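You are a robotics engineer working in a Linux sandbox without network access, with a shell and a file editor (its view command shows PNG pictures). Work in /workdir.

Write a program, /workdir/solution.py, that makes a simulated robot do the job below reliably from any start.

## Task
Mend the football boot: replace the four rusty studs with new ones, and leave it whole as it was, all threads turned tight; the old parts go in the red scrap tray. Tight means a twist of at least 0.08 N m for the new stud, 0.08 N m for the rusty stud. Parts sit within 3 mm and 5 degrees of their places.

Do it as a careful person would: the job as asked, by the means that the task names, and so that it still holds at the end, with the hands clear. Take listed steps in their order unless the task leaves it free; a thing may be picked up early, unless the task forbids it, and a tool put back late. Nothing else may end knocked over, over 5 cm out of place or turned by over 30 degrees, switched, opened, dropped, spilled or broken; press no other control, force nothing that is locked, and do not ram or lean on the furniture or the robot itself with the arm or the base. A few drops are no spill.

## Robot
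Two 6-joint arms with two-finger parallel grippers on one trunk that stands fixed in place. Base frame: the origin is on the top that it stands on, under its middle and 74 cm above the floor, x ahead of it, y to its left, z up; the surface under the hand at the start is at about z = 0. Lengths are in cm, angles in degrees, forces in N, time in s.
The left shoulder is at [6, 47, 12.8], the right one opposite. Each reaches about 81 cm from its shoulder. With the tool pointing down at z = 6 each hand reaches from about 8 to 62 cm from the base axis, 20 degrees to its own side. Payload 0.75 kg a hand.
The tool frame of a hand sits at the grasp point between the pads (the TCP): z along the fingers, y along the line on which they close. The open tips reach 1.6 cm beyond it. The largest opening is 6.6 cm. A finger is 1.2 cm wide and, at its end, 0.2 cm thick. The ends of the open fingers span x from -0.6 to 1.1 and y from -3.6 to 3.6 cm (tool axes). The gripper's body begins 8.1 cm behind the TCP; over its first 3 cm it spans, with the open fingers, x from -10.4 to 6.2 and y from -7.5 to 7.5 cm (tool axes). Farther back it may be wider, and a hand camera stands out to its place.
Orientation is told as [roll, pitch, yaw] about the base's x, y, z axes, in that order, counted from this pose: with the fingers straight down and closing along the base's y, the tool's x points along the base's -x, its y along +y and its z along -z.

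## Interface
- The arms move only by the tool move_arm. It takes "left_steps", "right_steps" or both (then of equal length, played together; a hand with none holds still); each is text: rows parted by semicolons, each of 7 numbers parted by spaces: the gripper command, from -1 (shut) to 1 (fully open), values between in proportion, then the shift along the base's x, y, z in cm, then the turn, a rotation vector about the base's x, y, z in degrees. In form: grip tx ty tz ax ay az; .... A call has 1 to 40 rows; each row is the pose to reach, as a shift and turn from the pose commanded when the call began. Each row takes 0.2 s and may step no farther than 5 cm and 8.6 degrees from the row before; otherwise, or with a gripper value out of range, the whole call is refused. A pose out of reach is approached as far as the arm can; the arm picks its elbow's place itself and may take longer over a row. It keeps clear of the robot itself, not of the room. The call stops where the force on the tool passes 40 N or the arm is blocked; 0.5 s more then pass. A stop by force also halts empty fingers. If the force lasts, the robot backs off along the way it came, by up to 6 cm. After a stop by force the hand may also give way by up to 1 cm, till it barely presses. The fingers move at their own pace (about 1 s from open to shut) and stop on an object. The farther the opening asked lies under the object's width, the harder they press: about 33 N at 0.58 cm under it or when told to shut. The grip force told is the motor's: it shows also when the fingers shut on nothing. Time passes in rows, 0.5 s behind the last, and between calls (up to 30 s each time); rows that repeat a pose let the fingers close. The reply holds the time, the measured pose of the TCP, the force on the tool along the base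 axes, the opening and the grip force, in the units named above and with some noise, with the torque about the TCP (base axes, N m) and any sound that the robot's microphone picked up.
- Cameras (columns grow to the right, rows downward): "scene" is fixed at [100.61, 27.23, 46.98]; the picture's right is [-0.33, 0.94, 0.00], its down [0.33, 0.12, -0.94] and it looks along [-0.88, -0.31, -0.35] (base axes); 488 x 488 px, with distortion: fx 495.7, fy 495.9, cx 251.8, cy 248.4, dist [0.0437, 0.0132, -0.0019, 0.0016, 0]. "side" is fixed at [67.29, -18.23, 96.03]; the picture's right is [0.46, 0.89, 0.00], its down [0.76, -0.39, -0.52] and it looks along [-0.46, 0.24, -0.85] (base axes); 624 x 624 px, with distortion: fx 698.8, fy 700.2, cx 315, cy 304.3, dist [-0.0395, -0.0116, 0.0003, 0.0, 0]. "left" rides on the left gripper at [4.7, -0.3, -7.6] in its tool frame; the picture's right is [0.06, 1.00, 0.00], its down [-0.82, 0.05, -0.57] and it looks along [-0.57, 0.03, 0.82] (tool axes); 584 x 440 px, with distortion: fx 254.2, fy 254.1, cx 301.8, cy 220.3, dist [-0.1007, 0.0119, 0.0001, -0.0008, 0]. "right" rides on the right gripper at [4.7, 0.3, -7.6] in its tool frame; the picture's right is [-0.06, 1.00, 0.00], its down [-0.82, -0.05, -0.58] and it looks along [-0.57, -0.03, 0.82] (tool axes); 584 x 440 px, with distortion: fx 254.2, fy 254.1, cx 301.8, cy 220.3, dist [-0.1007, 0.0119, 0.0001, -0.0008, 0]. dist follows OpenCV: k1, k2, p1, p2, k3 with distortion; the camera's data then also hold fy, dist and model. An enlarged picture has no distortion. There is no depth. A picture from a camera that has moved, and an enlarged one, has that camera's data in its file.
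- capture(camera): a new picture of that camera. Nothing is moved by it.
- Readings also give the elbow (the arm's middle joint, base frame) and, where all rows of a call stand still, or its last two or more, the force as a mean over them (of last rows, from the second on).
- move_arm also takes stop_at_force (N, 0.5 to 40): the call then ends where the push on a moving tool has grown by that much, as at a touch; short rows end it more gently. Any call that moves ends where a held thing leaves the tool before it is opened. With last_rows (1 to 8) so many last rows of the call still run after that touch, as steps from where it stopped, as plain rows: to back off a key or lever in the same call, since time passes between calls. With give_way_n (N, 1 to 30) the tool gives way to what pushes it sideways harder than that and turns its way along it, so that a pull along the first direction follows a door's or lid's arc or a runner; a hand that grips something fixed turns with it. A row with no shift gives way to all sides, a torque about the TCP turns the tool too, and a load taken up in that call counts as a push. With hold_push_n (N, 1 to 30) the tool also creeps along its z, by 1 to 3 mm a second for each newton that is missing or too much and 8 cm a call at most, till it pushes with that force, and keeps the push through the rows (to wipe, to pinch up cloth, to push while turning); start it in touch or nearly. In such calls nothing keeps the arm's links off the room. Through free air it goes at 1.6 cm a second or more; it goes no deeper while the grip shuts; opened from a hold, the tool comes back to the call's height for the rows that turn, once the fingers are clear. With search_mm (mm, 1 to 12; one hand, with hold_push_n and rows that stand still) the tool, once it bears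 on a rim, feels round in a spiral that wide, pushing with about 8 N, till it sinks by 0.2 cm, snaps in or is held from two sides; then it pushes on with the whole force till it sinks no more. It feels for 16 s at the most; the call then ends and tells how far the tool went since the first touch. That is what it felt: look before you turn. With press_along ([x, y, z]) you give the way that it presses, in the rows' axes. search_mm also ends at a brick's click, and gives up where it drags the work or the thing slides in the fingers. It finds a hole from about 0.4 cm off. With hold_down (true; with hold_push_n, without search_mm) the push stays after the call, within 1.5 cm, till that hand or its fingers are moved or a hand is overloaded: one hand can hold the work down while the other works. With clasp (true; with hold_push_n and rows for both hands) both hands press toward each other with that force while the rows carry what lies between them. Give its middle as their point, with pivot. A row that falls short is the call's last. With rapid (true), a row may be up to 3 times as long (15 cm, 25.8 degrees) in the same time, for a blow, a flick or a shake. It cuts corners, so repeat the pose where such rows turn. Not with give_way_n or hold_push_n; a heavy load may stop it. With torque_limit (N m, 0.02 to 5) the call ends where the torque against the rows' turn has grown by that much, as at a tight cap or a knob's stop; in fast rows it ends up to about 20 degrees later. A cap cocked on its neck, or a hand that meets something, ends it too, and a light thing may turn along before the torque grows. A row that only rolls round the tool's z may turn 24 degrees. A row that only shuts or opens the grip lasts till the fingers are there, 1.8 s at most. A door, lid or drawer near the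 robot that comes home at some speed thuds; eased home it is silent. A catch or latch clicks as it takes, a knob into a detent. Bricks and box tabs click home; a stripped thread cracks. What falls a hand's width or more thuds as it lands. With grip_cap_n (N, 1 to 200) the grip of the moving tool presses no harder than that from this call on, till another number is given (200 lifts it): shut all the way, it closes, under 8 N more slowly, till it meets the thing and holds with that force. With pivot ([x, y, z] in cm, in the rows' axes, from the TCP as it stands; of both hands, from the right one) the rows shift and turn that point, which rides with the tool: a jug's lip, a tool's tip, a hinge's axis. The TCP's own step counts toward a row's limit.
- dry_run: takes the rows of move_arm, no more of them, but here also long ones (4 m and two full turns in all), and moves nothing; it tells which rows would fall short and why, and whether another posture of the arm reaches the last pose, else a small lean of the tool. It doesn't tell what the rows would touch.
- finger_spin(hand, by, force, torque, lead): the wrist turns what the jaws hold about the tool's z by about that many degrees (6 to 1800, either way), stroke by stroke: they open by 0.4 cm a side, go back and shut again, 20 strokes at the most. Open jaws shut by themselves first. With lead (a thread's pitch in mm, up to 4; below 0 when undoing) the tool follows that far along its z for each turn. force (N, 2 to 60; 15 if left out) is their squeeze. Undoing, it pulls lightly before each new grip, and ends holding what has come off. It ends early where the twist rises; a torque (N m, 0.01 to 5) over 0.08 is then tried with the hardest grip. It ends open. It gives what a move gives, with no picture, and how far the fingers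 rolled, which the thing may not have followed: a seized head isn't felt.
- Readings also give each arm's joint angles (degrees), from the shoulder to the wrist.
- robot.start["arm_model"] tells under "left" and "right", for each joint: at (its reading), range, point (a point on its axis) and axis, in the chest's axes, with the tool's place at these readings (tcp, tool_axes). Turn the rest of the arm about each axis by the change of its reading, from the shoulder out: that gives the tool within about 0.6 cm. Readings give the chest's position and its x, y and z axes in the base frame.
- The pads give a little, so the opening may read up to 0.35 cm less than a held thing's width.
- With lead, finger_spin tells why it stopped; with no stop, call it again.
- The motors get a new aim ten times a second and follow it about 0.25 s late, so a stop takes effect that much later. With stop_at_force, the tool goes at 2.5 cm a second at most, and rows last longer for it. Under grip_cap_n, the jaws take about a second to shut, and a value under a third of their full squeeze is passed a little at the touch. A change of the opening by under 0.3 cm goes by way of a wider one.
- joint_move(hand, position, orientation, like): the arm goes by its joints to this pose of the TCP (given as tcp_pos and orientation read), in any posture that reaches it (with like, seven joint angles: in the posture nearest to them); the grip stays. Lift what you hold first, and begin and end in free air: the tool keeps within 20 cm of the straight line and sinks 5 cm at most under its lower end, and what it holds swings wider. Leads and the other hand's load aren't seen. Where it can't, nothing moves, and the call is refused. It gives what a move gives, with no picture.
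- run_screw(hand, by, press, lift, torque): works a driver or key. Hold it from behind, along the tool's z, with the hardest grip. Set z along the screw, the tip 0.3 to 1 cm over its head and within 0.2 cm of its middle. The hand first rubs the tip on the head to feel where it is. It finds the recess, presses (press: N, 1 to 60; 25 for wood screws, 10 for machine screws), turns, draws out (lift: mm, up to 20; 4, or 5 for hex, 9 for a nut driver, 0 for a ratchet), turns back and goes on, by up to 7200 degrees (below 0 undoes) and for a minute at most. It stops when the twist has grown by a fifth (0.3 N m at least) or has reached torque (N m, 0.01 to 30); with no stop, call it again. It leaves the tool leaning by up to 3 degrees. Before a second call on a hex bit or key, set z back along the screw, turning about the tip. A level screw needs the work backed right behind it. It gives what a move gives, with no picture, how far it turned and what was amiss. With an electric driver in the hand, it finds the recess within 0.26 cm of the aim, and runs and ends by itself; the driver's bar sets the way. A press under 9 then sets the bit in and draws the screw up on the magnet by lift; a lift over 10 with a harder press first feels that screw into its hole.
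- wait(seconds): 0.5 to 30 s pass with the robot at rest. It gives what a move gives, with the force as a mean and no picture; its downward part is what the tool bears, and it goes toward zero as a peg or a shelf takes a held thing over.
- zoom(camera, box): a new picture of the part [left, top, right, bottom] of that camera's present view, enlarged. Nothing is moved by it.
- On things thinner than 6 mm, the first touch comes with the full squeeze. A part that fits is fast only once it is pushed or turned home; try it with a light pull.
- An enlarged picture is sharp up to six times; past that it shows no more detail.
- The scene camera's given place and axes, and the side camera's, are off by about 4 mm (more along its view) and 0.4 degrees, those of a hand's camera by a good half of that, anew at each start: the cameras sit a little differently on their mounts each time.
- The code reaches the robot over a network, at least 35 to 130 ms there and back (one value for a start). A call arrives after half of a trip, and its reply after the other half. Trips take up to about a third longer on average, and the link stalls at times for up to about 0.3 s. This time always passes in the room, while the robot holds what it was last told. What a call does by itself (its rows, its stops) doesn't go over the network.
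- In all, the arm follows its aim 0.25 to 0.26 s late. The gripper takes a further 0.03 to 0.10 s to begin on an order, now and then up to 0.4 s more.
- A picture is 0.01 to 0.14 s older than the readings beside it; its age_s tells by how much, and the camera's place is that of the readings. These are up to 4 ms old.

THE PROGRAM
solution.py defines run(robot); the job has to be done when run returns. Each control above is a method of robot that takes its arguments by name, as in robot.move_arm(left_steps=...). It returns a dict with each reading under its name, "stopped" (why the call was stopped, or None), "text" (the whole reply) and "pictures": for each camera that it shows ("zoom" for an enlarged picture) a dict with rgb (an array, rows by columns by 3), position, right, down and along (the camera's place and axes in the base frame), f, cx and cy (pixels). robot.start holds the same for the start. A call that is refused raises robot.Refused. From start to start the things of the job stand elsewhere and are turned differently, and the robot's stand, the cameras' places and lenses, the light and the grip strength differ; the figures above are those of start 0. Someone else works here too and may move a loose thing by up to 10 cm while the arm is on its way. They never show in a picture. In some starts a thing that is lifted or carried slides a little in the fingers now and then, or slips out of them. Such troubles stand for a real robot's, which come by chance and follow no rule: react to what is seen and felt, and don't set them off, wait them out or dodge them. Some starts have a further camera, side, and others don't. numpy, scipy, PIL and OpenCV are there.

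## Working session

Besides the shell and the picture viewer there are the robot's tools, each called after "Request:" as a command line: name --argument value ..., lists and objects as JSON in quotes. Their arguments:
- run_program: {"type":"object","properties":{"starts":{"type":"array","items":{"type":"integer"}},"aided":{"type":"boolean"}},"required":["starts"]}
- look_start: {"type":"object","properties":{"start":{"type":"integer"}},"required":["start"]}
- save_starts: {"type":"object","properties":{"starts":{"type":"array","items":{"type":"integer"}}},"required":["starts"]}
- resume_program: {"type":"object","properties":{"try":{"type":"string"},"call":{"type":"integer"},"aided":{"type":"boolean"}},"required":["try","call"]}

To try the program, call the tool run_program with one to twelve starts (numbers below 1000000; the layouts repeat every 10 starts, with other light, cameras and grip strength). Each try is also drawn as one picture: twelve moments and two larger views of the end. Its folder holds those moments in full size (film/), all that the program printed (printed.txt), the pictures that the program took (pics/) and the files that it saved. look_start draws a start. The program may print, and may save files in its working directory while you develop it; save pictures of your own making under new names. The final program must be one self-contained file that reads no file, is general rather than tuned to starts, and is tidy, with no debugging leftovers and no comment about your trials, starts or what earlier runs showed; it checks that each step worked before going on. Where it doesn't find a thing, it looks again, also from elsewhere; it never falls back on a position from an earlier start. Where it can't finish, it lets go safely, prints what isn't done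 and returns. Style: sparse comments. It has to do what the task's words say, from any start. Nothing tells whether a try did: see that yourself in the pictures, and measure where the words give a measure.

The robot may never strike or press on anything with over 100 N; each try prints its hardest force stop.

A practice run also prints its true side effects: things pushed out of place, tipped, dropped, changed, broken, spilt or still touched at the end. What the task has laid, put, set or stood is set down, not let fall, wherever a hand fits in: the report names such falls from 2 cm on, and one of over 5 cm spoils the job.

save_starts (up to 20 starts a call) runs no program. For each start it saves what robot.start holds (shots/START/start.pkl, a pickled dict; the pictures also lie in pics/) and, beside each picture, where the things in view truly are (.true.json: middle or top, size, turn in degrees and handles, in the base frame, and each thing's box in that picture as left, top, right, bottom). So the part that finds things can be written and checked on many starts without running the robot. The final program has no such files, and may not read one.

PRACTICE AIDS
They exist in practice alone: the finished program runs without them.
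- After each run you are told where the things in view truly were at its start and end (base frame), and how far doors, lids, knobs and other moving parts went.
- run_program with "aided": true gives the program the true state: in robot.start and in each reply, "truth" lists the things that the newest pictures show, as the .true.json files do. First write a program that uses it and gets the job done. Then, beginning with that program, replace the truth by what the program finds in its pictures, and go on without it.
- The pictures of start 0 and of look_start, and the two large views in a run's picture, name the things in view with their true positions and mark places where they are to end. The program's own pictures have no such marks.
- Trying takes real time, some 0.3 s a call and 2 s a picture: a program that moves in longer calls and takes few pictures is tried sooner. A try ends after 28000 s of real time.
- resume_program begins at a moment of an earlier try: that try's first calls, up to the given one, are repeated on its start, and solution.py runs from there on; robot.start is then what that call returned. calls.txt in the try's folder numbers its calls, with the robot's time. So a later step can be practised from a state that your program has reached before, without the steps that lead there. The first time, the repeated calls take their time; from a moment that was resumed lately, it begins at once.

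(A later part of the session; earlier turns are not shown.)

```bash
cd /workdir && sed -n 481,940p solution.py
```

```text
    middle = SOLE_Z * UP
    return (points - middle) @ turn(pose[3:]).T + middle + pose[:3]


def spot_boot(view, yaws):
    """Rough pose of the boot from its blue inlay and pale sole, or None."""
    rgb = cv2.GaussianBlur(view.rgb.astype(np.float32), (0, 0), 1)
    r, g, b = np.moveaxis(rgb, -1, 0)
    blue = (b > 1.35 * r) & (b > 1.2 * g) & (b > 50)
    pale = (rgb.min(-1) > 0.72 * rgb.max(-1)) & (g > 0.55 * np.percentile(g, 99))
    maps = np.dstack([blue, pale, ~blue & ~pale]).astype(np.float32) * unhidden(view)[..., None]
    step, corner, half = 0.3, np.array([-10.0, -45.0]), 57
    top = top_view(view, maps, SOLE_Z, corner, (90, 90), step)

    def filled(outline, yaw):
        corners = (outline @ about(2, yaw)[:2, :2].T)[:, ::-1] / step + half
        return cv2.fillPoly(np.zeros((2 * half + 1,) * 2, np.float32), [np.int32(16 * corners)], 1, shift=4)

    best = 0, None
    for yaw in yaws:
        sole, inlay = filled(SOLE, yaw), filled(INLAY, yaw)
        rim = cv2.dilate(sole, np.ones((9, 9))) - sole
        pattern = np.dstack([sole, inlay, rim]) @ [(-2, 0.4, -0.4), (8, -3, -3), (0, -0.6, 0.3)]
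        _, score, _, (column, row) = cv2.minMaxLoc(cv2.matchTemplate(top, pattern.astype(np.float32), cv2.TM_CCORR))
        blue_area = (top[row:, column:][:2 * half + 1, :2 * half + 1, 0] * inlay).sum() * step ** 2
        if score > best[0] and blue_area > 4:
            best = score, np.r_[corner + step * (np.array([row, column]) + half), 0, 0, 0, yaw]
    return best[1]


def edge_points(outline, count):
    """So many points on each side of an outline on the sole, and the side's direction at each."""
    corners = np.c_[outline, np.full(len(outline), SOLE_Z)]
    sides = np.roll(corners, -1, 0) - corners
    return (corners + np.linspace(0.12, 0.88, count)[:, None, None] * sides).reshape(-1, 3), np.tile(sides, (count, 1))


def outline_marks(view, pose, states):
    """Edge points of the inlay, the rusty studs and the empty sockets: place, outward direction, colour channel."""
    points, tangents = ([part] for part in edge_points(INLAY, 7))
    kinds = [0] * len(points[0])
    ring = circle(12)
    for seat, state in zip(SEATS, states):
        if state == 'empty':
            points.append(np.r_[seat, SEAT_Z] + RING * ring)
            tangents.append(np.cross(UP, ring))
            kinds += [2] * 12
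    points, tangents = np.vstack(points), np.vstack(tangents)
    along = unit(view.project(place_points(pose, points + 0.01 * tangents)) - view.project(place_points(pose, points)))
    normals = along[:, ::-1] * [-1, 1]
    hull = np.vstack([radius * circle(48) + (height + 0.4) * UP for radius, height in RUSTY_SHAPE[[3, 4, 6, 7]]])
    for seat, state in zip(SEATS, states):
        if state == 'rusty':
            solid = np.r_[seat, SEAT_Z] + hull
            outermost = (view.project(place_points(pose, solid)) @ ring[:, :2].T).argmax(0)
            points, normals = np.vstack([points, solid[outermost]]), np.vstack([normals, ring[:, :2]])
            kinds += [1] * 12
    return points, normals, np.array(kinds)


def find_edges(view, channels, free, pose, states, reach):
    """Where those edges lie in the picture, within `reach` pixels of where they are expected."""
    points, normals, kinds = outline_marks(view, pose, states)
    world = place_points(pose, points)
    offsets = np.arange(-reach - 2.5, reach + 2.6, 0.5)
    uv = view.project(world)[:, None] + offsets[:, None] * normals[:, None]
    profile = sample(channels, uv)[np.arange(len(kinds)), :, kinds]
    drop = ndimage.correlate1d(profile, np.array([1, 2, 3, 2, 0, -2, -3, -2, -1]) / 8)[:, 4:-4]
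    k = drop.argmax(1).clip(1, drop.shape[1] - 2)
    a, b, c = [drop[np.arange(len(k)), k + i] for i in (-1, 0, 1)]
    shift = offsets[k + 4] + 0.25 * (c - a) / np.maximum(2 * b - a - c, 1e-6)
    found = view.project(world) + shift[:, None] * normals
    visible = (sample(free, found) > 0.99) & view.inside(found, 5) & (unit(world - view.p) @ view.R[:, 2] > 0.55)
    good = visible & (b >= np.maximum(a, c)) & (b > np.array([0.1, 0.035, 0.1])[kinds])
    return points[good], normals[good], found[good], kinds[good], good.sum() / max(visible.sum(), 1)


def edge_errors(view, pose):
    points, normals, found, kinds, _ = view.edges
    miss = ((view.project(place_points(pose, points)) - found) * normals).sum(1) - 0.4 * (kinds < 2)
    return miss / np.array([0.3, 0.6, 0.3])[kinds]


def fit_view(view, guess, states):
    """Fits the boot to one picture and keeps the edges found in the view; False if it does not match."""
    rgb = view.rgb.astype(np.float32)
    uv = view.project(place_points(guess, np.c_[block((-2.5, 2.5), (-11, 12), (0, 0), 1)[:, :2], np.full(144, SOLE_Z)]))
    colours = sample(rgb * unhidden(view)[..., None], uv)
    colours = colours[colours.min(1) >= 0.7 * colours.min(1).max()]
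    view.white = np.maximum(np.median(colours, 0), 1)
    r, g, b = np.moveaxis(rgb / view.white, -1, 0)
    channels = np.dstack([b - r, r - np.maximum(g, b), -b]).astype(np.float32)
    free, pose = unhidden(view), guess
    for reach in (10, 6, 3, 2):
        view.edges = find_edges(view, channels, free, pose, states, reach)
        pose = least_squares(lambda x: np.r_[edge_errors(view, x) / reach, (x - guess) / [1, 1, 0.5, 2, 2, 3]],
                             pose, loss='cauchy', max_nfev=12).x
    view.boot = pose
    close = np.abs(edge_errors(view, pose)) < 3
    return close.sum() >= 22 and close.mean() * view.edges[4] > 0.65


def spot_socket(view, near):
    """The middle of the brass socket near a point, or None."""
    step, reach, n = 0.025, 2.4, 36
    blue = top_view(view, view.rgb[..., 2].astype(np.float32), near[2], near[:2] - reach, (2 * reach,) * 2, step)
    dark = np.clip(1.7 - 2 * blue / max(np.percentile(blue, 80), 1), 0, 1)
    radius = np.hypot(*np.mgrid[-n:n + 1, -n:n + 1]) * step
    disc, rim = radius < RING, (radius > RING) & (radius < 1.7 * RING)
    pattern = disc / disc.sum() - rim / rim.sum()
    score = cv2.matchTemplate(dark.astype(np.float32), pattern.astype(np.float32), cv2.TM_CCORR)
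    _, best, _, (column, row) = cv2.minMaxLoc(score)
    return near + np.r_[(np.array([row, column]) + n) * step - reach, 0] if best > 0.56 else None


def seat_states(views, pose):
    """'rusty', 'new' or 'empty' for each seat; None if no picture shows it."""
    votes = np.zeros((len(SEATS), 3))
    for view in views:
        rgb, free = view.rgb.astype(np.float32) / view.white, unhidden(view)
        for vote, seat in zip(votes, place_points(pose, np.c_[SEATS, np.full(len(SEATS), SEAT_Z)])):
            top = seat + 0.7 * UP + 0.38 * circle(12)
            if shows(view, np.vstack([top, seat + 0.8 * circle(12)]), free).all() and unit(view.p - seat)[2] > 0.5:
                r, g, _ = np.median(sample(rgb, view.project(top)), 0)
                vote[2 if spot_socket(view, seat) is not None else 0 if r > 1.35 * g else 1] += 1
    return [('rusty', 'new', 'empty')[vote.argmax()] if vote.any() else None for vote in votes]


def calibrate(arm, views):
    """Finds the arm's joint offsets and camera mount from pictures of the boot; returns its pose and the misfit."""
    spread = np.r_[4, 1.5, 1.5, 4, 4, 4, 0.4, 0.4, 0.3, 0.25, 0.25, 0.25, 0.3, 0.3, 0.3]

    def boot(x):
        return np.r_[x[15:17], 0, 0, 0, x[17]]

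    def errors(x):
        for view in views:
            view.place(x[:15])
        drift = (arm.pose(postures, x[:15])[0] - arm.chain.pose(postures)[0]).mean(0)
        return np.concatenate([edge_errors(view, boot(x)) / 3 for view in views] + [x[:15] / spread, drift[:2] / 0.4])

    postures = np.array([view.q for view in views])
    x = np.r_[arm.errors, np.median([view.boot[[0, 1, 5]] for view in views], 0)]
    for loss in ('linear', 'soft_l1'):
        x = least_squares(errors, x, loss=loss, f_scale=2, x_scale='jac', max_nfev=25).x
    errors(x)
    arm.correct(x[:15])
    return boot(x), np.array([np.median(np.abs(edge_errors(view, boot(x)))) for view in views])


def shows(view, points, free=None):
    """Which points a picture shows past the fingers."""
    free = unhidden(view) if free is None else free
    return (sample(free, view.project(points)) > 0.99) & (unit(points - view.p) @ view.R[:, 2] > 0.57)


def would_show(arm, postures, points):
    free = unhidden(View(arm.lens, arm, arm.q))
    return np.array([shows(View(arm.lens, arm, q), points, free) for q in postures]).reshape(-1, len(points))


def surface(shape, step=0.11):
    """Points, normals and areas that cover a stud."""
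    points, normals, areas = [], [], []
    for a, b in zip(shape, shape[1:]):
        length = np.linalg.norm(b - a)
        rings = max(1, round(length / step))
        for t in (np.arange(rings) + 0.5) / rings:
            radius, height = a + t * (b - a)
            ring = circle(max(6, int(5 * radius / step)))
            points.append(radius * ring + height * UP)
            normals.append(((b - a)[1] * ring - (b - a)[0] * UP) / length)
            areas.append(np.full(len(ring), 2 * np.pi * radius * length / rings / len(ring)))
    return np.vstack(points), np.vstack(normals), np.concatenate(areas)


SURFACES = {'new': surface(NEW_SHAPE), 'rusty': surface(RUSTY_SHAPE)}
BOARD, TRAY = np.array([6, 8.5]), np.array([5.5, 7.5])
RESTING_TILTS = {'new': (0, 33, 90, 111, 180), 'rusty': (0, 90, 180)}


def axis_of(tilt, heading):
    return about(2, heading) @ about(1, tilt) @ UP


class Stud:
    """A loose stud: the middle of its collar and its axis from pin to tip."""

    def __init__(self, kind, centre, axis=UP, match=0.0):
        self.kind, self.centre, self.axis, self.match = kind, np.array(centre, float), np.array(axis, float), match
        self.promise, self.seen_by, self.hidden_from = 2.0, None, set()

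    @property
    def tilt(self):
        return round(np.degrees(np.arccos(np.clip(self.axis[2], -1, 1))))


def likeness(view, kind, blur=1.0):
    """From 0 to 1, how much each pixel looks like bare steel, rust, the board's wood or the red tray."""
    r, g, b = np.moveaxis(cv2.GaussianBlur(view.rgb.astype(np.float32), (0, 0), blur) / view.arm.white + 0.01, -1, 0)
    if kind == 'rusty':
        tests = (r / g - 1.34) / 0.15, (g / b - 1.1) / 0.12, (r - g) / 0.03
    elif kind == 'board':
        tests = (r / g - 0.95) / 0.15, (1.6 - r / g) / 0.1, (g / b - 1.15) / 0.1, (g - 0.1) / 0.05
    elif kind == 'tray':
        tests = (r / g - 1.3) / 0.3, (r - g) / 0.05
    else:
        green = g > 1.09 * np.maximum(r, b)
        mat = [np.median(c[green]) if green.mean() > 0.05 else v for c, v in ((r / g, 0.7), (g, 0.5))]
        grey = np.minimum(r, b) / np.maximum(np.maximum(r, g), b / 1.1)
        tests = (grey - mat[0] - 0.04) / (0.91 - mat[0]), (g / mat[1] - 0.58) / 0.17
    return np.prod(np.clip(tests, 0, 1), 0).astype(np.float32)


def appearance(view, kind, centre, axis):
    """Where the stud's visible facets lie in a picture, how large they are, and how well they show."""
    points, normals, areas = SURFACES[kind]
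    side = unit(np.cross(axis, [0.31, 0.47, 0.83]) + 1e-9)
    R = np.column_stack([side, np.cross(axis, side), axis])
    eye = (view.p - centre) @ R
    sight = points - eye
    distance = np.linalg.norm(sight, axis=1)
    facing = -(sight * normals).sum(1) / distance
    through = points + sight * ((-0.4 - points[:, 2]) / sight[:, 2])[:, None]
    behind_collar = (points[:, 2] < -0.41) & (eye[2] > -0.4) & (np.hypot(*through[:, :2].T) < 0.88)
    keep = (facing > 0) & ~behind_collar
    visible = 1.0 * (points[keep, 2] > -0.41)
    if kind == 'new':
        # Polished steel looks grey only where it mirrors the room; elsewhere it mirrors the mat.
        mirrored = (sight / distance[:, None] + 2 * facing[:, None] * normals)[keep] @ R[2]
        visible = 1 / (1 + np.exp(-mirrored / 0.13))
    size = (areas * facing / distance ** 2)[keep] * (eye @ eye)
    world = centre + points[keep] @ R.T
    return world, size * np.linalg.norm(view.p - view.focus) ** 2 / (eye @ eye), visible


def stud_score(views, kind, centre, axis):
    """How much of the pictures a stud in this pose explains, and the most that it could."""
    score = most = 0
    for view in views:
        world, size, visible = appearance(view, kind, centre, axis)
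        seen, free = sample(view.evidence, view.project(world)).T
        score += (size * free * visible * (2 * seen - visible)).sum()
        most += (size * free * visible ** 2).sum()
    return score / len(views), most / len(views)


def gather_evidence(views, kind, near):
    for view in views:
        view.focus = near
        blur = 0.04 * view.f[0] / np.linalg.norm(near - view.p)
        view.evidence = np.dstack([cv2.GaussianBlur(likeness(view, kind), (0, 0), blur), unhidden(view)])


def best_pose(views, kind, pose, start, scale):
    """Maximises the score over the parameters of `pose`, which gives centre, axis and a penalty."""
    def cost(x):
        centre, axis, penalty = pose(x)
        return penalty - stud_score(views, kind, centre, axis)[0]

    options = dict(initial_simplex=np.vstack([start, start + np.diag(scale)]), xatol=0.01, fatol=1e-3)
    bounds = start[:, None] + np.outer(scale, (-12, 12))
    result = minimize(cost, start, method='Nelder-Mead', bounds=bounds, options=options)
    centre, axis, _ = pose(result.x)
    score, most = stud_score(views, kind, centre, axis)
    return -result.fun, Stud(kind, centre, axis, score / max(most, 0.5))


def find_blob(views, near):
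    """The point near this one at which all pictures show the stud's colour."""
    step, half = 0.1, 2.2

    def layer(view, z):
        top = top_view(view, np.prod(view.evidence, -1), z, near[:2] - half, (2 * half,) * 2, step)
        return cv2.GaussianBlur(top, (0, 0), 4) ** 0.5

    blobs = np.array([sum(layer(view, z) for view in views) for z in near[2] + np.arange(-0.5, 2.6, 0.25)])
    level, row, column = np.unravel_index(blobs.argmax(), blobs.shape)
    return near + [row * step - half, column * step - half, level * 0.25 - 0.5]


def fit_stud(views, kind, near):
    """The pose of the stud lying near a point, from enlarged pictures taken from different sides."""
    gather_evidence(views, kind, near)
    blob, guesses = find_blob(views, near), []
    for tilt, heading in [(t, h) for t in RESTING_TILTS[kind] for h in range(0, 360 if t % 180 else 1, 20)]:
        axis = axis_of(tilt, heading)
        parts = [appearance(view, kind, blob, axis) for view in views]
        centre = 2 * blob - np.mean([np.average(world, 0, size * visible + 1e-9) for world, size, visible in parts], 0)
        guesses.append((stud_score(views, kind, centre, axis)[0], tilt, heading, centre))
    fits = []
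    for tilt in RESTING_TILTS[kind]:
        ranked = sorted((g for g in guesses if g[1] == tilt), key=lambda g: -g[0])
        opposite = [g for g in ranked if abs(wrap(g[2] - ranked[0][2])) > 100][:1]
        for _, _, heading, centre in ranked[:1] + opposite:
            fits.append(best_pose(views, kind, lambda x: (x[:3], axis_of(tilt, 100 * x[3]), 0),
                                  np.r_[centre, heading / 100], [0.15, 0.15, 0.3, 0.1]))
    fits.sort(key=lambda fit: -fit[0])
    return fits[0][1]


def shine(view, stud):
    """How bright the brighter facets of a stud are, against the white of the sole."""
    world = appearance(view, stud.kind, stud.centre, stud.axis)[0]
    return np.percentile(sample(view.rgb[..., 1], view.project(world)), 85) / view.arm.white[1]


def stands_out(views, stud):
    """Whether the fit is to a thing of a stud's size and shine rather than to a patch of its colour."""
    beside = [stud_score(views, stud.kind, stud.centre + 1.8 * way, stud.axis)[0] for way in circle(8)]
    return np.sort(beside)[4] < 0 and (stud.kind == 'rusty' or np.median([shine(view, stud) for view in views]) > 0.45)


def refit_stud(view, stud):
    """The stud's pose as one more picture shows it."""
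    gather_evidence([view], stud.kind, stud.centre)
    return best_pose([view], stud.kind, lambda x: (stud.centre + np.r_[x, 0], stud.axis, 0.3 * x @ x),
                     np.zeros(2), [0.15] * 2)[1]


def spot_studs(view, kind):
    """Points on the table where a picture shows a spot of a stud's colour and size."""
    evidence = likeness(view, kind, 0.7) * unhidden(view)
    spots = (evidence > 0.45).astype(np.uint8)
    if kind == 'rusty':
        spots = cv2.morphologyEx(spots, cv2.MORPH_CLOSE, np.ones((7, 7)))
        spots = cv2.morphologyEx(spots, cv2.MORPH_OPEN, np.ones((4, 4)))
    _, _, stats, middles = cv2.connectedComponentsWithStats(spots)
    points = view.on_level(middles[1:], 1.3)
    scale = view.f[0] / ((points - view.p) @ view.R[:, 2])
    area, size = stats[1:, 4] / scale ** 2, stats[1:, 2:4].max(1) / scale
    return points[(area > (0.5 if kind == 'rusty' else 0.2)) & (size < 3.8) & (size ** 2 < 7 * area)]


def fit_rectangle(views, kind, z, half, near=None):
    """Middle and yaw of the board or the tray, and the share of it that is seen."""
    maps = [np.dstack([likeness(view, kind) - 0.5, np.ones_like(view.rgb[..., 0])]).astype(np.float32)
            * unhidden(view)[..., None] for view in views]
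    wide = [(0.6, 72, np.arange(-90, 90, 6)), (0.15, 13.5, np.arange(-6, 6.1, 1.5))]
    found, searches = (np.r_[MID_TABLE, 0], wide) if near is None else (near, [(0.3, 15, np.arange(-12, 13, 4))])
    for step, reach, yaws in searches:
        votes, seen = np.moveaxis(sum(top_view(view, image, z, found[:2] - reach, (2 * reach,) * 2, step)
                                      for view, image in zip(views, maps)), -1, 0)
        votes = (votes / np.maximum(seen, 1)).astype(np.float32)
        n = int(12 / step)
        cells = np.stack(np.meshgrid(*[np.arange(-n, n + 1) * step] * 2, indexing='ij'), -1)
        fits = []
        for yaw in found[2] + yaws:
            outside = (np.abs(cells @ about(2, yaw)[:2, :2]) - half).max(-1)
            pattern = np.clip(-outside / step, -1, 1) * (outside < 1.5)
            inside = cv2.matchTemplate(np.maximum(votes, 0), (outside < 0).astype(np.float32), cv2.TM_CCORR)
            score = cv2.matchTemplate(votes, pattern.astype(np.float32), cv2.TM_CCORR) + 0.5 * inside
            _, best, _, (column, row) = cv2.minMaxLoc(score)
            fits.append((best, 2 * inside[row, column] * step ** 2, (row + n) * step, (column + n) * step, yaw))
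        _, area, x, y, yaw = max(fits)
        found = np.array([found[0] - reach + x, found[1] - reach + y, yaw])
    return found, area / (4 * half.prod())


def disc(radius):
    return cv2.getStructuringElement(cv2.MORPH_ELLIPSE, (2 * radius + 1,) * 2)


def disc_mean(image, radius):
    return cv2.filter2D(image.astype(np.float32), -1, disc(radius) / disc(radius).sum())


def peaks(score, least, apart):
    """The cells where a map is highest, so many cells apart."""
    cells, found = np.dstack(np.indices(score.shape)), []
    while score.max() > least:
        found.append(np.array(np.unravel_index(score.argmax(), score.shape)))
        score = score * (np.linalg.norm(cells - found[-1], axis=-1) > apart)
    return found


def spot_scrap(view, tray):
    """Where a picture from above shows rusty studs in the tray; they are yellower than its floor."""
    step, reach = 0.1, 10
    maps = np.dstack([view.rgb / view.arm.white + 0.02, unhidden(view)]).astype(np.float32)
    top = cv2.GaussianBlur(top_view(view, maps, 1.5, tray[:2] - reach, (2 * reach,) * 2, step), (0, 0), 1)
    r, g, b, free = np.moveaxis(top + 1e-4, -1, 0)
    cells = np.dstack(np.indices(r.shape)) * step - reach
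    floor = (np.abs(cells @ about(2, tray[2])[:2, :2]) < TRAY - 0.5).all(-1) & (free > 0.99)
    yellow = np.log(g / b) + 0.3 * np.log(g / r)
    score = disc_mean((yellow - np.median(yellow[floor])) * floor, 7)
    return [tray[:2] - reach + cell * step for cell in peaks(score, 0.22, 14)]


def plain_sole(view, states):
    """1 for the pixels in which only the even white or blue of the sole is to be expected."""
    def pixels(points):
        return np.int32(view.project(place_points(view.boot, points)).clip(-2e4, 2e4))

    mask = np.zeros((view.height, view.width), np.uint8)
    cv2.fillPoly(mask, [pixels(np.c_[0.98 * SOLE, np.full(len(SOLE), SOLE_Z)])], 1)
    cv2.polylines(mask, [pixels(np.c_[INLAY, np.full(len(INLAY), SOLE_Z)])], True, 0)
    for seat, state in (pair for pair in zip(SEATS, states) if pair[1] != 'covered'):
        rings = [(1.1, -0.45), (1, 0)] + [(0.86, 0.8), (0.55, 1.7)] * (state != 'empty')
        solid = np.vstack([np.r_[seat, SEAT_Z + height] + radius * circle(12) for radius, height in rings])
        cv2.fillConvexPoly(mask, cv2.convexHull(pixels(solid)), 0)
    return cv2.erode(mask, disc(3)) * unhidden(view)


def spot_fallen(views, states):
    """Studs that lie loose on the sole, told by their edges or their rust."""
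    step, reach, z = 0.1, 16, SOLE_Z + 0.9
    corner, total = views[0].boot[:2] - reach, 0
    states = ['covered' if state == 'empty' and seen in ('new', 'rusty') else state
              for state, seen in zip(states, seat_states(views, views[0].boot))]
    for view in views:
        shade = np.log(cv2.GaussianBlur(view.rgb.astype(np.float32), (0, 0), 0.8) / view.white + 0.15)
        edges = np.clip(cv2.morphologyEx(shade, cv2.MORPH_GRADIENT, disc(1)).max(-1) / 0.1 - 1, 0, 1)
        plain, rust = plain_sole(view, states), likeness(view, 'rusty')
        odd = cv2.morphologyEx(np.maximum(edges, rust) * plain, cv2.MORPH_CLOSE, disc(3))
        maps = (np.dstack([odd, rust, np.ones_like(odd)]) * plain[..., None]).astype(np.float32)
        total = total + top_view(view, maps, z, corner, (2 * reach,) * 2, step)
    odd, rust, seen = np.moveaxis(disc_mean(total, 9), -1, 0)
    return [Stud('rusty' if (rust / odd.clip(1e-6))[tuple(cell)] > 0.4 else 'new', np.r_[corner + cell * step, z])
            for cell in peaks(odd / (seen + 0.6), 0.28, 18)]


OPENING, STROKE = 3.2, 330
STEADY_ELBOW = 40  # a straighter arm cannot hold its height
COLLAR_GAP = 1.54, 1.74
LEAST_MATCH = {'new': 0.53, 'rusty': 0.35}
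HALF_WIDTH = 57.5
TABLE = np.array([(7, -HALF_WIDTH), (64, HALF_WIDTH)])


def refit_boot(views, guess):
    """The boot's pose as the arm meets it here, from pictures taken close together."""
    spread = np.array([1, 1, 0.15, 0.7, 0.7, 3])
    level = np.r_[guess[:2], 0, 0, 0, guess[5]]

    def errors(x):
        return np.concatenate([np.arcsinh(edge_errors(view, x) / 2) for view in views] + [(x - level) / spread])

    return least_squares(errors, guess, max_nfev=20).x


def holding(arm, point, depth, R):
    """The posture that has this point between the pads, `depth` short of the tips."""
    return arm.solve(point - R[..., 2] * (TIP - depth), R)


def covering(postures, seen, count):
    """So many of the postures, chosen to show all places often between them."""
    worth, chosen = np.ones(seen.shape[1]), []
    for _ in range(count):
        best = np.argmax(np.dot(seen, worth))
        chosen.append(postures[best])
        worth[seen[best]] *= 0.3
        seen[best] = False
    return chosen


def apart(stud, others, distance):
    return all(np.linalg.norm((stud.centre - other.centre)[:2]) > distance for other in others)
```

```bash
cd /workdir && sed -n 941,1390p solution.py
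```

```text
def by_roll(arm, postures):
    return sorted(postures, key=lambda q: -q[5] * np.sign(arm.q[5]))


class Bench:
    """What is known of the things on the table, and the ways of looking at them."""

    def __init__(self, robot):
        self.arms = [Arm(robot, 'left'), Arm(robot, 'right')]
        self.boot = self.first_boot = self.board = self.tray = None
        self.states = [None] * len(SEATS)
        self.studs, self.last_missed, self.boot_lost = [], np.zeros(3), False
        self.random = np.random.default_rng(0)

    def seat(self, index):
        return place_points(self.boot, np.r_[SEATS[index], SEAT_Z])

    def nearest_seat(self, point):
        return min((np.linalg.norm(self.seat(index) - point), index) for index in range(len(SEATS)))

    def inlay(self):
        return place_points(self.boot, edge_points(INLAY, 7)[0])

    def boot_boxes(self):
        parts = ((-4.6, 5.1, 5, 7, SOLE_Z), (6.3, 4, 6, 7, SOLE_Z), (0, 2.7, 14.3, 7, SOLE_Z), (-10, 4, 2, 7, SOLE_Z),
                 (8, 2.5, 2.5, 0, 8), (0, 7, 12.5, 0, 1.5))
        return [box(place_points(self.boot, np.array([0, y, SOLE_Z])), self.boot[5], *size) for y, *size in parts]

    def boxes(self, leave_out=None):
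        """Everything that a hand must keep clear of, but for one stud or seat."""
        boxes = [box((0, 0), 0, 5, 5, 0, 70)] + [box(arm.chain.shoulder, 0, 9, 9, 0, 8) for arm in self.arms]
        boxes += [box((30, side * (HALF_WIDTH + 20)), 0, 60, 20, 0, 99) for side in (-1, 1)]
        if self.boot is None:
            return boxes + [box(MID_TABLE, 0, 25, 30, 0, 17)]
        boxes += self.boot_boxes() + [box(self.seat(i), 0, 0.9, 0.9, 13, SEAT_Z if state == 'empty' else 16.5)
                                      for i, state in enumerate(self.states) if i != leave_out]
        if self.board is not None:
            boxes += [box(self.board, self.board[2], *BOARD - rim, 0, top) for rim, top in ((0, 0.9), (1.5, 1.7))]
        if self.tray is not None:
            for way in np.vstack([np.eye(2), -np.eye(2)]):
                middle = self.tray[:2] + about(2, self.tray[2])[:2, :2] @ (way * (TRAY - 0.4))
                boxes.append(box(middle, self.tray[2], *np.where(way, 0.6, TRAY), 0, 2.4))
        return boxes + [box(stud.centre, 0, 0.85, 0.85, 0, stud.centre[2] + 1)
                        for stud in self.studs if stud is not leave_out]

    def in_sight(self, eye, points):
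        """Which points on the table are seen past the boot."""
        part = np.clip((np.array([6, 9, 12, 15, 16.5]) - 1) / (eye[..., 2, None] - 1), 0, 1)
        line = points[..., None, :] + part[..., None] * (eye - points)[..., None, :]
        return box_distance(line, self.boot_boxes()).min(-1) > 1.3

    def in_tray(self, points):
        return self.tray is not None and box_distance(points, [box(self.tray, self.tray[2], *TRAY, -1, 5)]) < 0

    def use(self, arm):
        """Gets the other arm out of the way."""
        for other in self.arms:
            if other is not arm:
                self.park(other)

    def park(self, arm):
        if np.abs(arm.q[:5] - PARK).max() > 5:
            arm.travel(np.r_[PARK, arm.q[5]], self.boxes())

    def picture(self, arm, q, point=None, radius=None):
        arm.travel(q, self.boxes())
        arm.rest()
        return arm.look(point, radius)

    def boot_in(self, view):
        """Whether the boot is found in a picture, where it was or else anywhere."""
        if self.boot is not None and fit_view(view, self.boot, self.states):
            return True
        yaws = range(-180, 180, 6) if self.boot is None else self.boot[5] + np.arange(-42, 43, 6)
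        guess = spot_boot(view, yaws)
        return guess is not None and fit_view(view, guess, self.states)

    def aimed(self, arm, middle, distances, spread):
        """Postures, drawn by chance, in which the fingers point at the level of the sole near a place."""
        lean = turn(np.c_[self.random.normal(0, 24, (600, 2)), np.zeros(600)])
        R = lean @ tool_frame(self.random.uniform(-180, 180, 600))
        aims = np.c_[self.random.normal(middle[:2], spread, (600, 2)), np.full(600, SOLE_Z)]
        postures = arm.solve(aims - R[..., 2] * self.random.uniform(*distances, (600, 1)), R)
        postures = postures[arm.slack(postures) > 4]
        return postures[arm.clearance(postures, self.boxes()) > 4]

    def find_boot(self, arm):
        """Looks for the boot until a picture shows it from toe to heel."""
        guess = np.r_[MID_TABLE, np.zeros(4)] if self.boot is None else self.boot
        outline = edge_points(SOLE, 2)[0]
        for attempt in range(14):
            postures = self.aimed(arm, guess, (13, 22), 6)[:60]
            middle = guess + np.r_[self.random.normal(0, 0.5 * attempt, 2), np.zeros(4)]
            shares = would_show(arm, postures, place_points(middle, outline * [1.5, 1.15, 1])).mean(1)
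            view = self.picture(arm, postures[shares.argmax()])
            if self.boot_in(view):
                guess = np.r_[view.boot[:2], 0, 0, 0, view.boot[5]]
                if shows(view, place_points(view.boot, outline)).mean() > (0.9 if self.boot is None else 0.6):
                    self.boot, self.boot_lost = guess, False
                    return
        self.boot_lost = True
        raise Trouble('the boot is not to be seen')

    def calibrate(self, arm):
        """Looks at the boot from many sides to learn the arm's errors and what is in the seats."""
        self.use(arm)
        arm.grip(OPENING)
        self.boot = known = self.first_boot
        self.find_boot(arm)
        postures = self.aimed(arm, place_points(self.boot, np.array([0, 2, SOLE_Z])), (6, 16), 2)[:40]
        postures = postures[would_show(arm, postures, self.inlay()).mean(1) > 0.6][:11]
        views = [self.picture(arm, q) for q in by_roll(arm, postures)]
        for _ in range(2):
            views = [view for view in views if self.boot_in(view)]
            if len(views) < 7:
                raise Trouble('the boot is seen too seldom')
            boot, misfit = calibrate(arm, views)
            views = list(itertools.compress(views, misfit < 3.5))
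            if len(views) < 7:
                arm.correct(np.zeros(15))
                raise Trouble('the pictures of the boot do not agree')
            self.boot, self.states = boot, [a or b for a, b in zip(self.states, seat_states(views, boot))]
        if known is None:
            self.first_boot = boot
        elif np.linalg.norm(known[:2] - boot[:2]) < 2.5:
            arm.correct(arm.errors + np.r_[np.zeros(6), known[:2] - boot[:2], np.zeros(7)])
            self.boot = np.r_[known[:2], boot[2:]]
        arm.white = np.median([view.white for view in views], 0).astype(np.float32)

    def over_seat(self, arm, index, rise=0.0):
        """The posture for turning a stud, leaning as little as the reach allows, and that lean."""
        point = self.seat(index) + (0.4 + rise) * UP
        out = unit((point - arm.chain.shoulder) * [1, 1, 0])
        leans = np.arange(0, 40, 0.5)
        R = turn(np.outer(leans, np.cross(out, UP))) @ tool_frame(bearing(out))
        postures = holding(arm, point, 0.1, R)
        good = (arm.slack(postures) > 0) & (postures[:, 2] > STEADY_ELBOW)
        k = np.argmax(np.r_[good[:-1], True])
        return postures[k], leans[k]

    def seat_lookouts(self, arm, index):
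        """Postures just above a seat that show the inlay, with the wrist turned two ways if that can be."""
        postures = np.array([np.r_[self.over_seat(arm, index, rise)[0][:5], roll]
                             for rise in (3.5, 6.5, 10) for roll in range(-165, 166, 15)])
        shares = would_show(arm, postures, self.inlay()).mean(1)
        worth = shares - 0.05 * (arm.pose(postures)[0][:, 2] - SEAT_Z)
        first = np.argmax(worth - (shares < 0.7))
        others = (np.abs(wrap(postures[:, 5] - postures[first, 5])) > 100) & (shares >= 0.7)
        return by_roll(arm, postures[[first] + [np.argmax(worth + 9 * others)] * int(others.any())])

    def locate_seat(self, arm, index):
        """Finds where a seat is for this arm; returns what is in it."""
        self.use(arm)
        for _ in range(4):
            before = self.seat(index)
            views = [self.picture(arm, q) for q in self.seat_lookouts(arm, index)]
            views = [view for view in views if self.boot_in(view)]
            if not views:
                self.find_boot(arm)
                continue
            if np.hypot(*(views[0].boot - views[-1].boot)[:2]) > 0.8:
                views = views[-1:]
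            self.boot = refit_boot(views, views[-1].boot)
            if np.linalg.norm(self.seat(index) - before) < 1.5:
                return seat_states(views, self.boot)[index]
        raise Trouble('the boot cannot be placed exactly')

    def lookouts(self, arm):
        """Postures from which, together, this arm's side of the table is seen twice."""
        side = np.sign(arm.chain.shoulder[1])
        x, y, heading, pitch = self.random.uniform((10, -8, -180, -10), (52, 42, 180, 20), (500, 4)).T
        postures = arm.solve(np.c_[x, y * side, np.full(500, 25)], tool_frame(heading, pitch))
        postures = postures[arm.slack(postures) > 3]
        postures = postures[arm.clearance(postures, self.boxes()) > 4][:150]
        x, y = grid(np.arange(10, 60, 3), side * np.arange(-10, 50, 3))
        cells = np.c_[x, y, np.ones(len(x))]
        eyes = [arm.camera(q)[0] for q in postures]
        seen = would_show(arm, postures, cells)
        seen &= [(unit(eye - cells)[:, 2] > 0.7) & self.in_sight(eye, cells) for eye in eyes]
        return by_roll(arm, covering(postures, seen, 7))

    def sole_views(self, arm):
        """Pictures that show the whole sole from above."""
        self.use(arm)
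        arm.grip(OPENING)
        postures = self.aimed(arm, self.boot, (6, 14), 5)[:100]
        cells = place_points(self.boot, np.vstack([edge_points(outline, 2)[0] for outline in (SOLE, INLAY)]))
        seen = would_show(arm, postures, cells) & [unit(arm.camera(q)[0] - cells)[:, 2] > 0.72 for q in postures]
        views = [self.picture(arm, q) for q in by_roll(arm, covering(postures, seen, 6))]
        views = [view for view in views if self.boot_in(view)]
        if len(views) < 3:
            self.find_boot(arm)
            raise Trouble('the sole is seen too seldom')
        return views

    def survey(self, arm):
        """Looks over this arm's side of the table for the board, the tray and loose studs."""
        self.use(arm)
        arm.grip(OPENING)
        self.take_stock([self.picture(arm, q) for q in self.lookouts(arm)])

    def take_stock(self, views):
        board, share = fit_rectangle(views, 'board', 0.9, BOARD)
        self.board = board if share > 0.7 else self.board
        tray, share = fit_rectangle(views, 'tray', 2, TRAY)
        self.tray = tray if share > 0.8 else self.tray
        free = [unhidden(view) for view in views]

        def watchers(point):
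            return np.array([shows(view, point[None], mask)[0] and self.in_sight(view.p, point)
                             and unit(view.p - point)[2] > 0.62 for view, mask in zip(views, free)])

        studs = []
        for kind in ('rusty', 'new'):
            spots = [(k, p) for k, view in enumerate(views) for p in spot_studs(view, kind)
                     if (p[:2] > TABLE[0]).all() and (p[:2] < TABLE[1]).all() and watchers(p)[k]
                     and not (kind == 'rusty' and self.in_tray(p))]
            while spots:
                groups = [[s for s in spots if np.linalg.norm(s[1] - p) < 1.4] for _, p in spots]
                group = max(groups, key=len)
                spots = [s for s in spots if not any(s is member for member in group)]
                point, votes = np.mean([p for _, p in group], 0), len({k for k, _ in group})
                stud, share = Stud(kind, np.r_[point[:2], 0.9]), votes / max(watchers(point).sum(), 1.5)
                if share >= 0.45 and apart(stud, studs, 1.7):
                    stud.promise = share + 0.1 * votes
                    studs.append(stud)
        kept = [s for s in self.studs if (s.seen_by and not apart(s, studs, 1))
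                or (watchers(s.centre).sum() < 2 and apart(s, studs, 2))]
        self.studs = kept + [stud for stud in studs if apart(stud, kept, 1)]

    def viewpoints(self, arm, point):
        """Three postures that look at a point from close by and from different sides."""
        heading, lean, way, distance = grid(np.arange(0, 360, 30) + self.random.uniform(0, 30), (0, 18, 36),
                                            range(0, 360, 60), (6, 10, 16))
        R = turn(np.c_[np.cos(np.radians(way)), np.sin(np.radians(way)), 0 * way] * lean[:, None]) @ tool_frame(heading)
        postures = arm.solve(point - R[..., 2] * distance[:, None], R)
        eyes = point + R @ arm.mount[0] - R[..., 2] * distance[:, None]
        good = np.flatnonzero((arm.slack(postures) > 2) & ((lean > 0) | (way == 0)) & self.in_sight(eyes, point))
        good = good[arm.clearance(postures[good], self.boxes()) > 2]
        sights = unit(eyes[good] - point)
        worth, chosen = -0.02 * distance[good] - 0.004 * lean[good] - 2 * np.abs(sights[:, 2] - 0.9), []
        for _ in range(min(12, len(good))):
            best = np.argmax(worth)
            q, alike = postures[good[best]], np.maximum(0.65 - np.linalg.norm(sights - sights[best], axis=1), 0)
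            if arm.way(np.r_[PARK, q[5]], q, self.boxes()) is None:
                worth = worth - 2 * (np.abs(postures[good, :3] - q[:3]).max(1) < 6)
                continue
            chosen.append(q)
            worth = worth - 2 * alike
            if len(chosen) == 3:
                break
        return by_roll(arm, chosen)

    def inspect(self, arm, stud):
        """Finds out exactly how a stud lies, or that it is not there."""
        postures = self.viewpoints(arm, stud.centre)
        if len(postures) < 3:
            stud.hidden_from.add(arm)
            raise OutOfReach('a stud cannot be seen from close by')
        self.use(arm)
        arm.grip(OPENING)
        views = [self.picture(arm, q, stud.centre, 3.2) for q in postures]
        fit = fit_stud(views, stud.kind, np.r_[stud.centre[:2], 0.9])
        if fit.match < LEAST_MATCH[stud.kind] or not stands_out(views, fit) or not 0 < fit.centre[2] < 3.3:
            self.studs.remove(stud)
            self.last_missed = stud.centre if stud.promise > 1 else self.last_missed
        else:
            stud.centre, stud.axis, stud.seen_by = np.maximum(fit.centre, [-99, -99, 0.55]), fit.axis, arm


DEPTH = 0.35  # how far the tips reach past the middle of a loose stud's collar
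START_TWIST = 16
TIGHT = 0.13  # N m
Way = collections.namedtuple('Way', 'cost arm pitch R opening')
Load = collections.namedtuple('Load', 'kind pitch')


def held_point(arm):
    return arm.p + (TIP - DEPTH) * arm.R[:, 2]


class Hands(Bench):
    """Ways of taking, setting down and turning studs."""

    def __init__(self, robot):
        super().__init__(robot)
        self.trim = dict.fromkeys(self.arms, 0.0)
        self.strokes, self.loose_seats = collections.Counter(), set()
        self.setbacks, self.sole_in_doubt = 0, False

    def ways(self, arm, stud, leave_out=None, twist=0):
        """The best pose of the hand round a stud, for each pitch of the fingers against the stud's axis."""
        spin, pitch = grid(range(0, 360, 15), range(-135, 136, 5))
        tilt = stud.tilt % 180 if stud.kind == 'rusty' else stud.tilt
        R = about(2, bearing(stud.axis)) @ about(1, tilt) @ tool_frame(spin, pitch)
        good = (lean_of(R) < (72 if twist else 56)) & (np.abs(R[:, 2, 1]) < 0.1) & (arm not in stud.hidden_from)
        R, pitch = R[good], pitch[good]
        postures = np.array([holding(arm, stud.centre, DEPTH, R), holding(arm, stud.centre, DEPTH - 3.5, R),
                             holding(arm, stud.centre, DEPTH, about(2, -twist) @ R)])
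        slack = np.minimum(arm.slack(postures).min(0), postures[0, :, 2] - STEADY_ELBOW + 3)
        slack = np.where(np.ptp(postures[..., 5], axis=0) < 90, slack, -1)
        R, pitch, postures, slack = R[slack > 0], pitch[slack > 0], postures[:, slack > 0], slack[slack > 0]
        boxes = [b for b in self.boxes(stud if leave_out is None else leave_out) if box_distance(stud.centre, [b]) < 30]
        effort = (lean_of(R) / 25 + np.abs(postures[0]) @ [0, 0, 0, 1 / 60, 0, 1 / 600] + np.maximum(1 - slack / 8, 0)
                  + np.maximum(-pitch, 0) / 60 + np.maximum(1 - arm.clearance(postures[1], boxes, OPENING) / 3, 0))
        # A step that keeps failing is tried in other ways.
        effort += 0.8 * max(self.setbacks - 1, 0) * np.random.default_rng(self.setbacks).random(len(effort))
        ways = {}
        for opening, extra in ((3.6, 0),) if stud.kind is None else ((OPENING, 0), (2.6, 0.7)):
            room = arm.clearance(postures[:3 if twist else 2], boxes, opening).min(0)
            costs = effort + extra + 3 * np.maximum(0.8 - room, 0)
            for k in np.flatnonzero(room > 0.25):
                if pitch[k] not in ways or costs[k] < ways[pitch[k]].cost:
                    ways[pitch[k]] = Way(costs[k], arm, pitch[k], R[k], opening)
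        return ways

    def seat_ways(self, arm, index):
        ways = self.ways(arm, Stud('new', self.seat(index) + 0.9 * UP), index, START_TWIST)
        return {pitch: way for pitch, way in ways.items() if pitch >= -40}

    def check_hold(self, arm):
        if arm.gap < 0.4:
            raise Trouble('the stud has slipped out of the fingers')

    def check_collar(self, arm):
        self.check_hold(arm)
        if not COLLAR_GAP[0] < arm.gap < COLLAR_GAP[1]:
            raise Trouble('the stud is not held by its collar')

    def pick(self, stud, way, exact=True):
        """Takes a stud from the table, after a last look at where it lies."""
        self.use(way.arm)
        way.arm.grip(way.opening)
        view = self.picture(way.arm, holding(way.arm, stud.centre, DEPTH - 3.5, way.R), stud.centre, 2.6)
        fit, stud.seen_by = refit_stud(view, stud), None
        if fit.match < 0.4 or np.linalg.norm(fit.centre - stud.centre) > 0.4:
            raise Trouble('the stud is no longer where it was seen')
        stud.centre = fit.centre
        self.grasp(stud, way, exact)
        way.arm.go(holding(way.arm, stud.centre, DEPTH - 3.5, way.R))
        self.check_hold(way.arm)

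    def grasp(self, stud, way, exact):
        arm = way.arm
        arm.go(holding(arm, stud.centre, DEPTH - 0.4, way.R))
        arm.settle(holding(arm, stud.centre, DEPTH, way.R))
        arm.rest()
        arm.grip(0)
        if not COLLAR_GAP[0] < arm.gap < COLLAR_GAP[1] and (exact and stud.kind == 'new' or arm.gap < 1.1):
            raise Trouble('the fingers missed the collar')
        self.studs = [other for other in self.studs if other is not stud]
        arm.load = Load(stud.kind, way.pitch)

    def lower(self, arm, centre, R):
        """Brings the stud in the fingers down onto what is under this place."""
        q = holding(arm, centre + 0.9 * UP, DEPTH, R)
        with contextlib.suppress(Bump):
            arm.go(q + 0.1 * (arm.q - q))
            arm.settle(q)
            arm.creep(-0.24, 2.3, 8.5)

    def release(self, arm, opening=OPENING):
        """Opens the fingers where they are and draws them back."""
        arm.rest()
        arm.grip(opening)
        arm.load = None
        self.withdraw(arm)

    def withdraw(self, arm):
        for way in (unit(UP - arm.R[:, 2]), UP, unit(UP + unit(arm.chain.shoulder - arm.p))):
            q = arm.solve(arm.p + 3.5 * way, arm.R)
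            if arm.slack(q) > -3:
                return arm.go(q)
        arm.go(arm.q - [0, 5, 0, 0, 0, 0])

    def set_down(self, place, way):
        arm = way.arm
        arm.travel(holding(arm, place.centre, DEPTH - 3.5, way.R), self.boxes())
        self.check_hold(arm)
        self.lower(arm, place.centre, way.R)
        self.check_hold(arm)
        self.release(arm, way.opening)

    def socket_lookout(self, arm, seat, R):
        """The posture nearest to the socket in which the stud in the fingers does not hide it."""
        back, rise, tip = grid(np.arange(0, 7.0), (0, 2), (0, -10, 10, -20, 20))
        order = np.argsort(back + rise + np.abs(tip) / 4)
        shifts = np.outer(rise, UP) - np.outer(back, unit(R[:, 0] * [1, 1, 0]))
        postures = holding(arm, seat + 0.9 * UP - 4.5 * R[:, 2] + shifts, DEPTH, R @ about(1, tip))[order]
        postures = postures[(arm.slack(postures) > 0) & (postures[:, 2] > STEADY_ELBOW - 10)]
        postures = np.vstack([postures[arm.clearance(postures, self.boxes()) > 0.5],
                              holding(arm, seat + 0.9 * UP, DEPTH - 3.5, R)])
        return postures[would_show(arm, postures, seat + 0.85 * circle(8)).sum(1).argmax()]

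    def find_socket(self, arm, index):
        """The way for the stud in the fingers into a socket, and where a close look shows that socket."""
        for _ in range(3):
            way, seat = self.seat_ways(arm, index).get(arm.load.pitch), self.seat(index)
            if way is None:
                raise OutOfReach('the socket is out of reach')
            socket = spot_socket(self.picture(arm, self.socket_lookout(arm, seat, way.R), seat, 3), seat)
            self.check_collar(arm)
            if socket is not None and np.linalg.norm(socket - seat) < 1:
                return way, socket
            if self.locate_seat(arm, index) in ('new', 'rusty'):
                break
        self.sole_in_doubt = True
        raise Trouble('the socket is not to be seen')

    def insert(self, arm, index):
        """Sets the stud in the fingers into a socket and starts its thread."""
        way, socket = self.find_socket(arm, index)
        arm.travel(holding(arm, socket + 0.9 * UP, DEPTH - 3.5, way.R), self.boxes())
        across = unit(way.R[:, 1] * [1, 1, 0])
        along = np.cross(across, UP)
        for a, b in ((0, 0), (0.28, 0), (-0.28, 0), (0, 0.28), (0, -0.28), (0.55, 0), (-0.55, 0)):
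            centre = socket + 0.9 * UP + a * along + b * across
            self.lower(arm, centre, way.R)
            self.check_hold(arm)
            if self.thread_takes(arm):
                return self.leave_in_seat(arm, index, way.opening)
            self.check_collar(arm)
        raise Trouble('the stud does not find the socket')

    def leave_in_seat(self, arm, index, opening=OPENING):
        if self.states[index] == 'empty':
            self.states[index], self.strokes[index] = arm.load.kind, 0
            self.loose_seats.add(index)
        self.release(arm, opening)

    def draw_off(self, arm):
        """Raises the stud in the fingers from the sole, or leaves it there if a thread has caught it."""
        if self.resists_pull(arm):
            return self.leave_in_seat(arm, self.nearest_seat(held_point(arm))[1])
        self.withdraw(arm)
        self.check_hold(arm)

    def thread_takes(self, arm):
        """Twists the stud a little and tries it with a light pull."""
        centre, R = held_point(arm), arm.R
        for angle in (START_TWIST / 2, START_TWIST):
            with contextlib.suppress(Bump):
                arm.go(holding(arm, centre, DEPTH, about(2, -angle) @ R))
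        return self.resists_pull(arm)

    def resists_pull(self, arm):
        held_back = arm.creep(0.3, 0.45, 12.5)
        return held_back and arm.gap > 0.4
```

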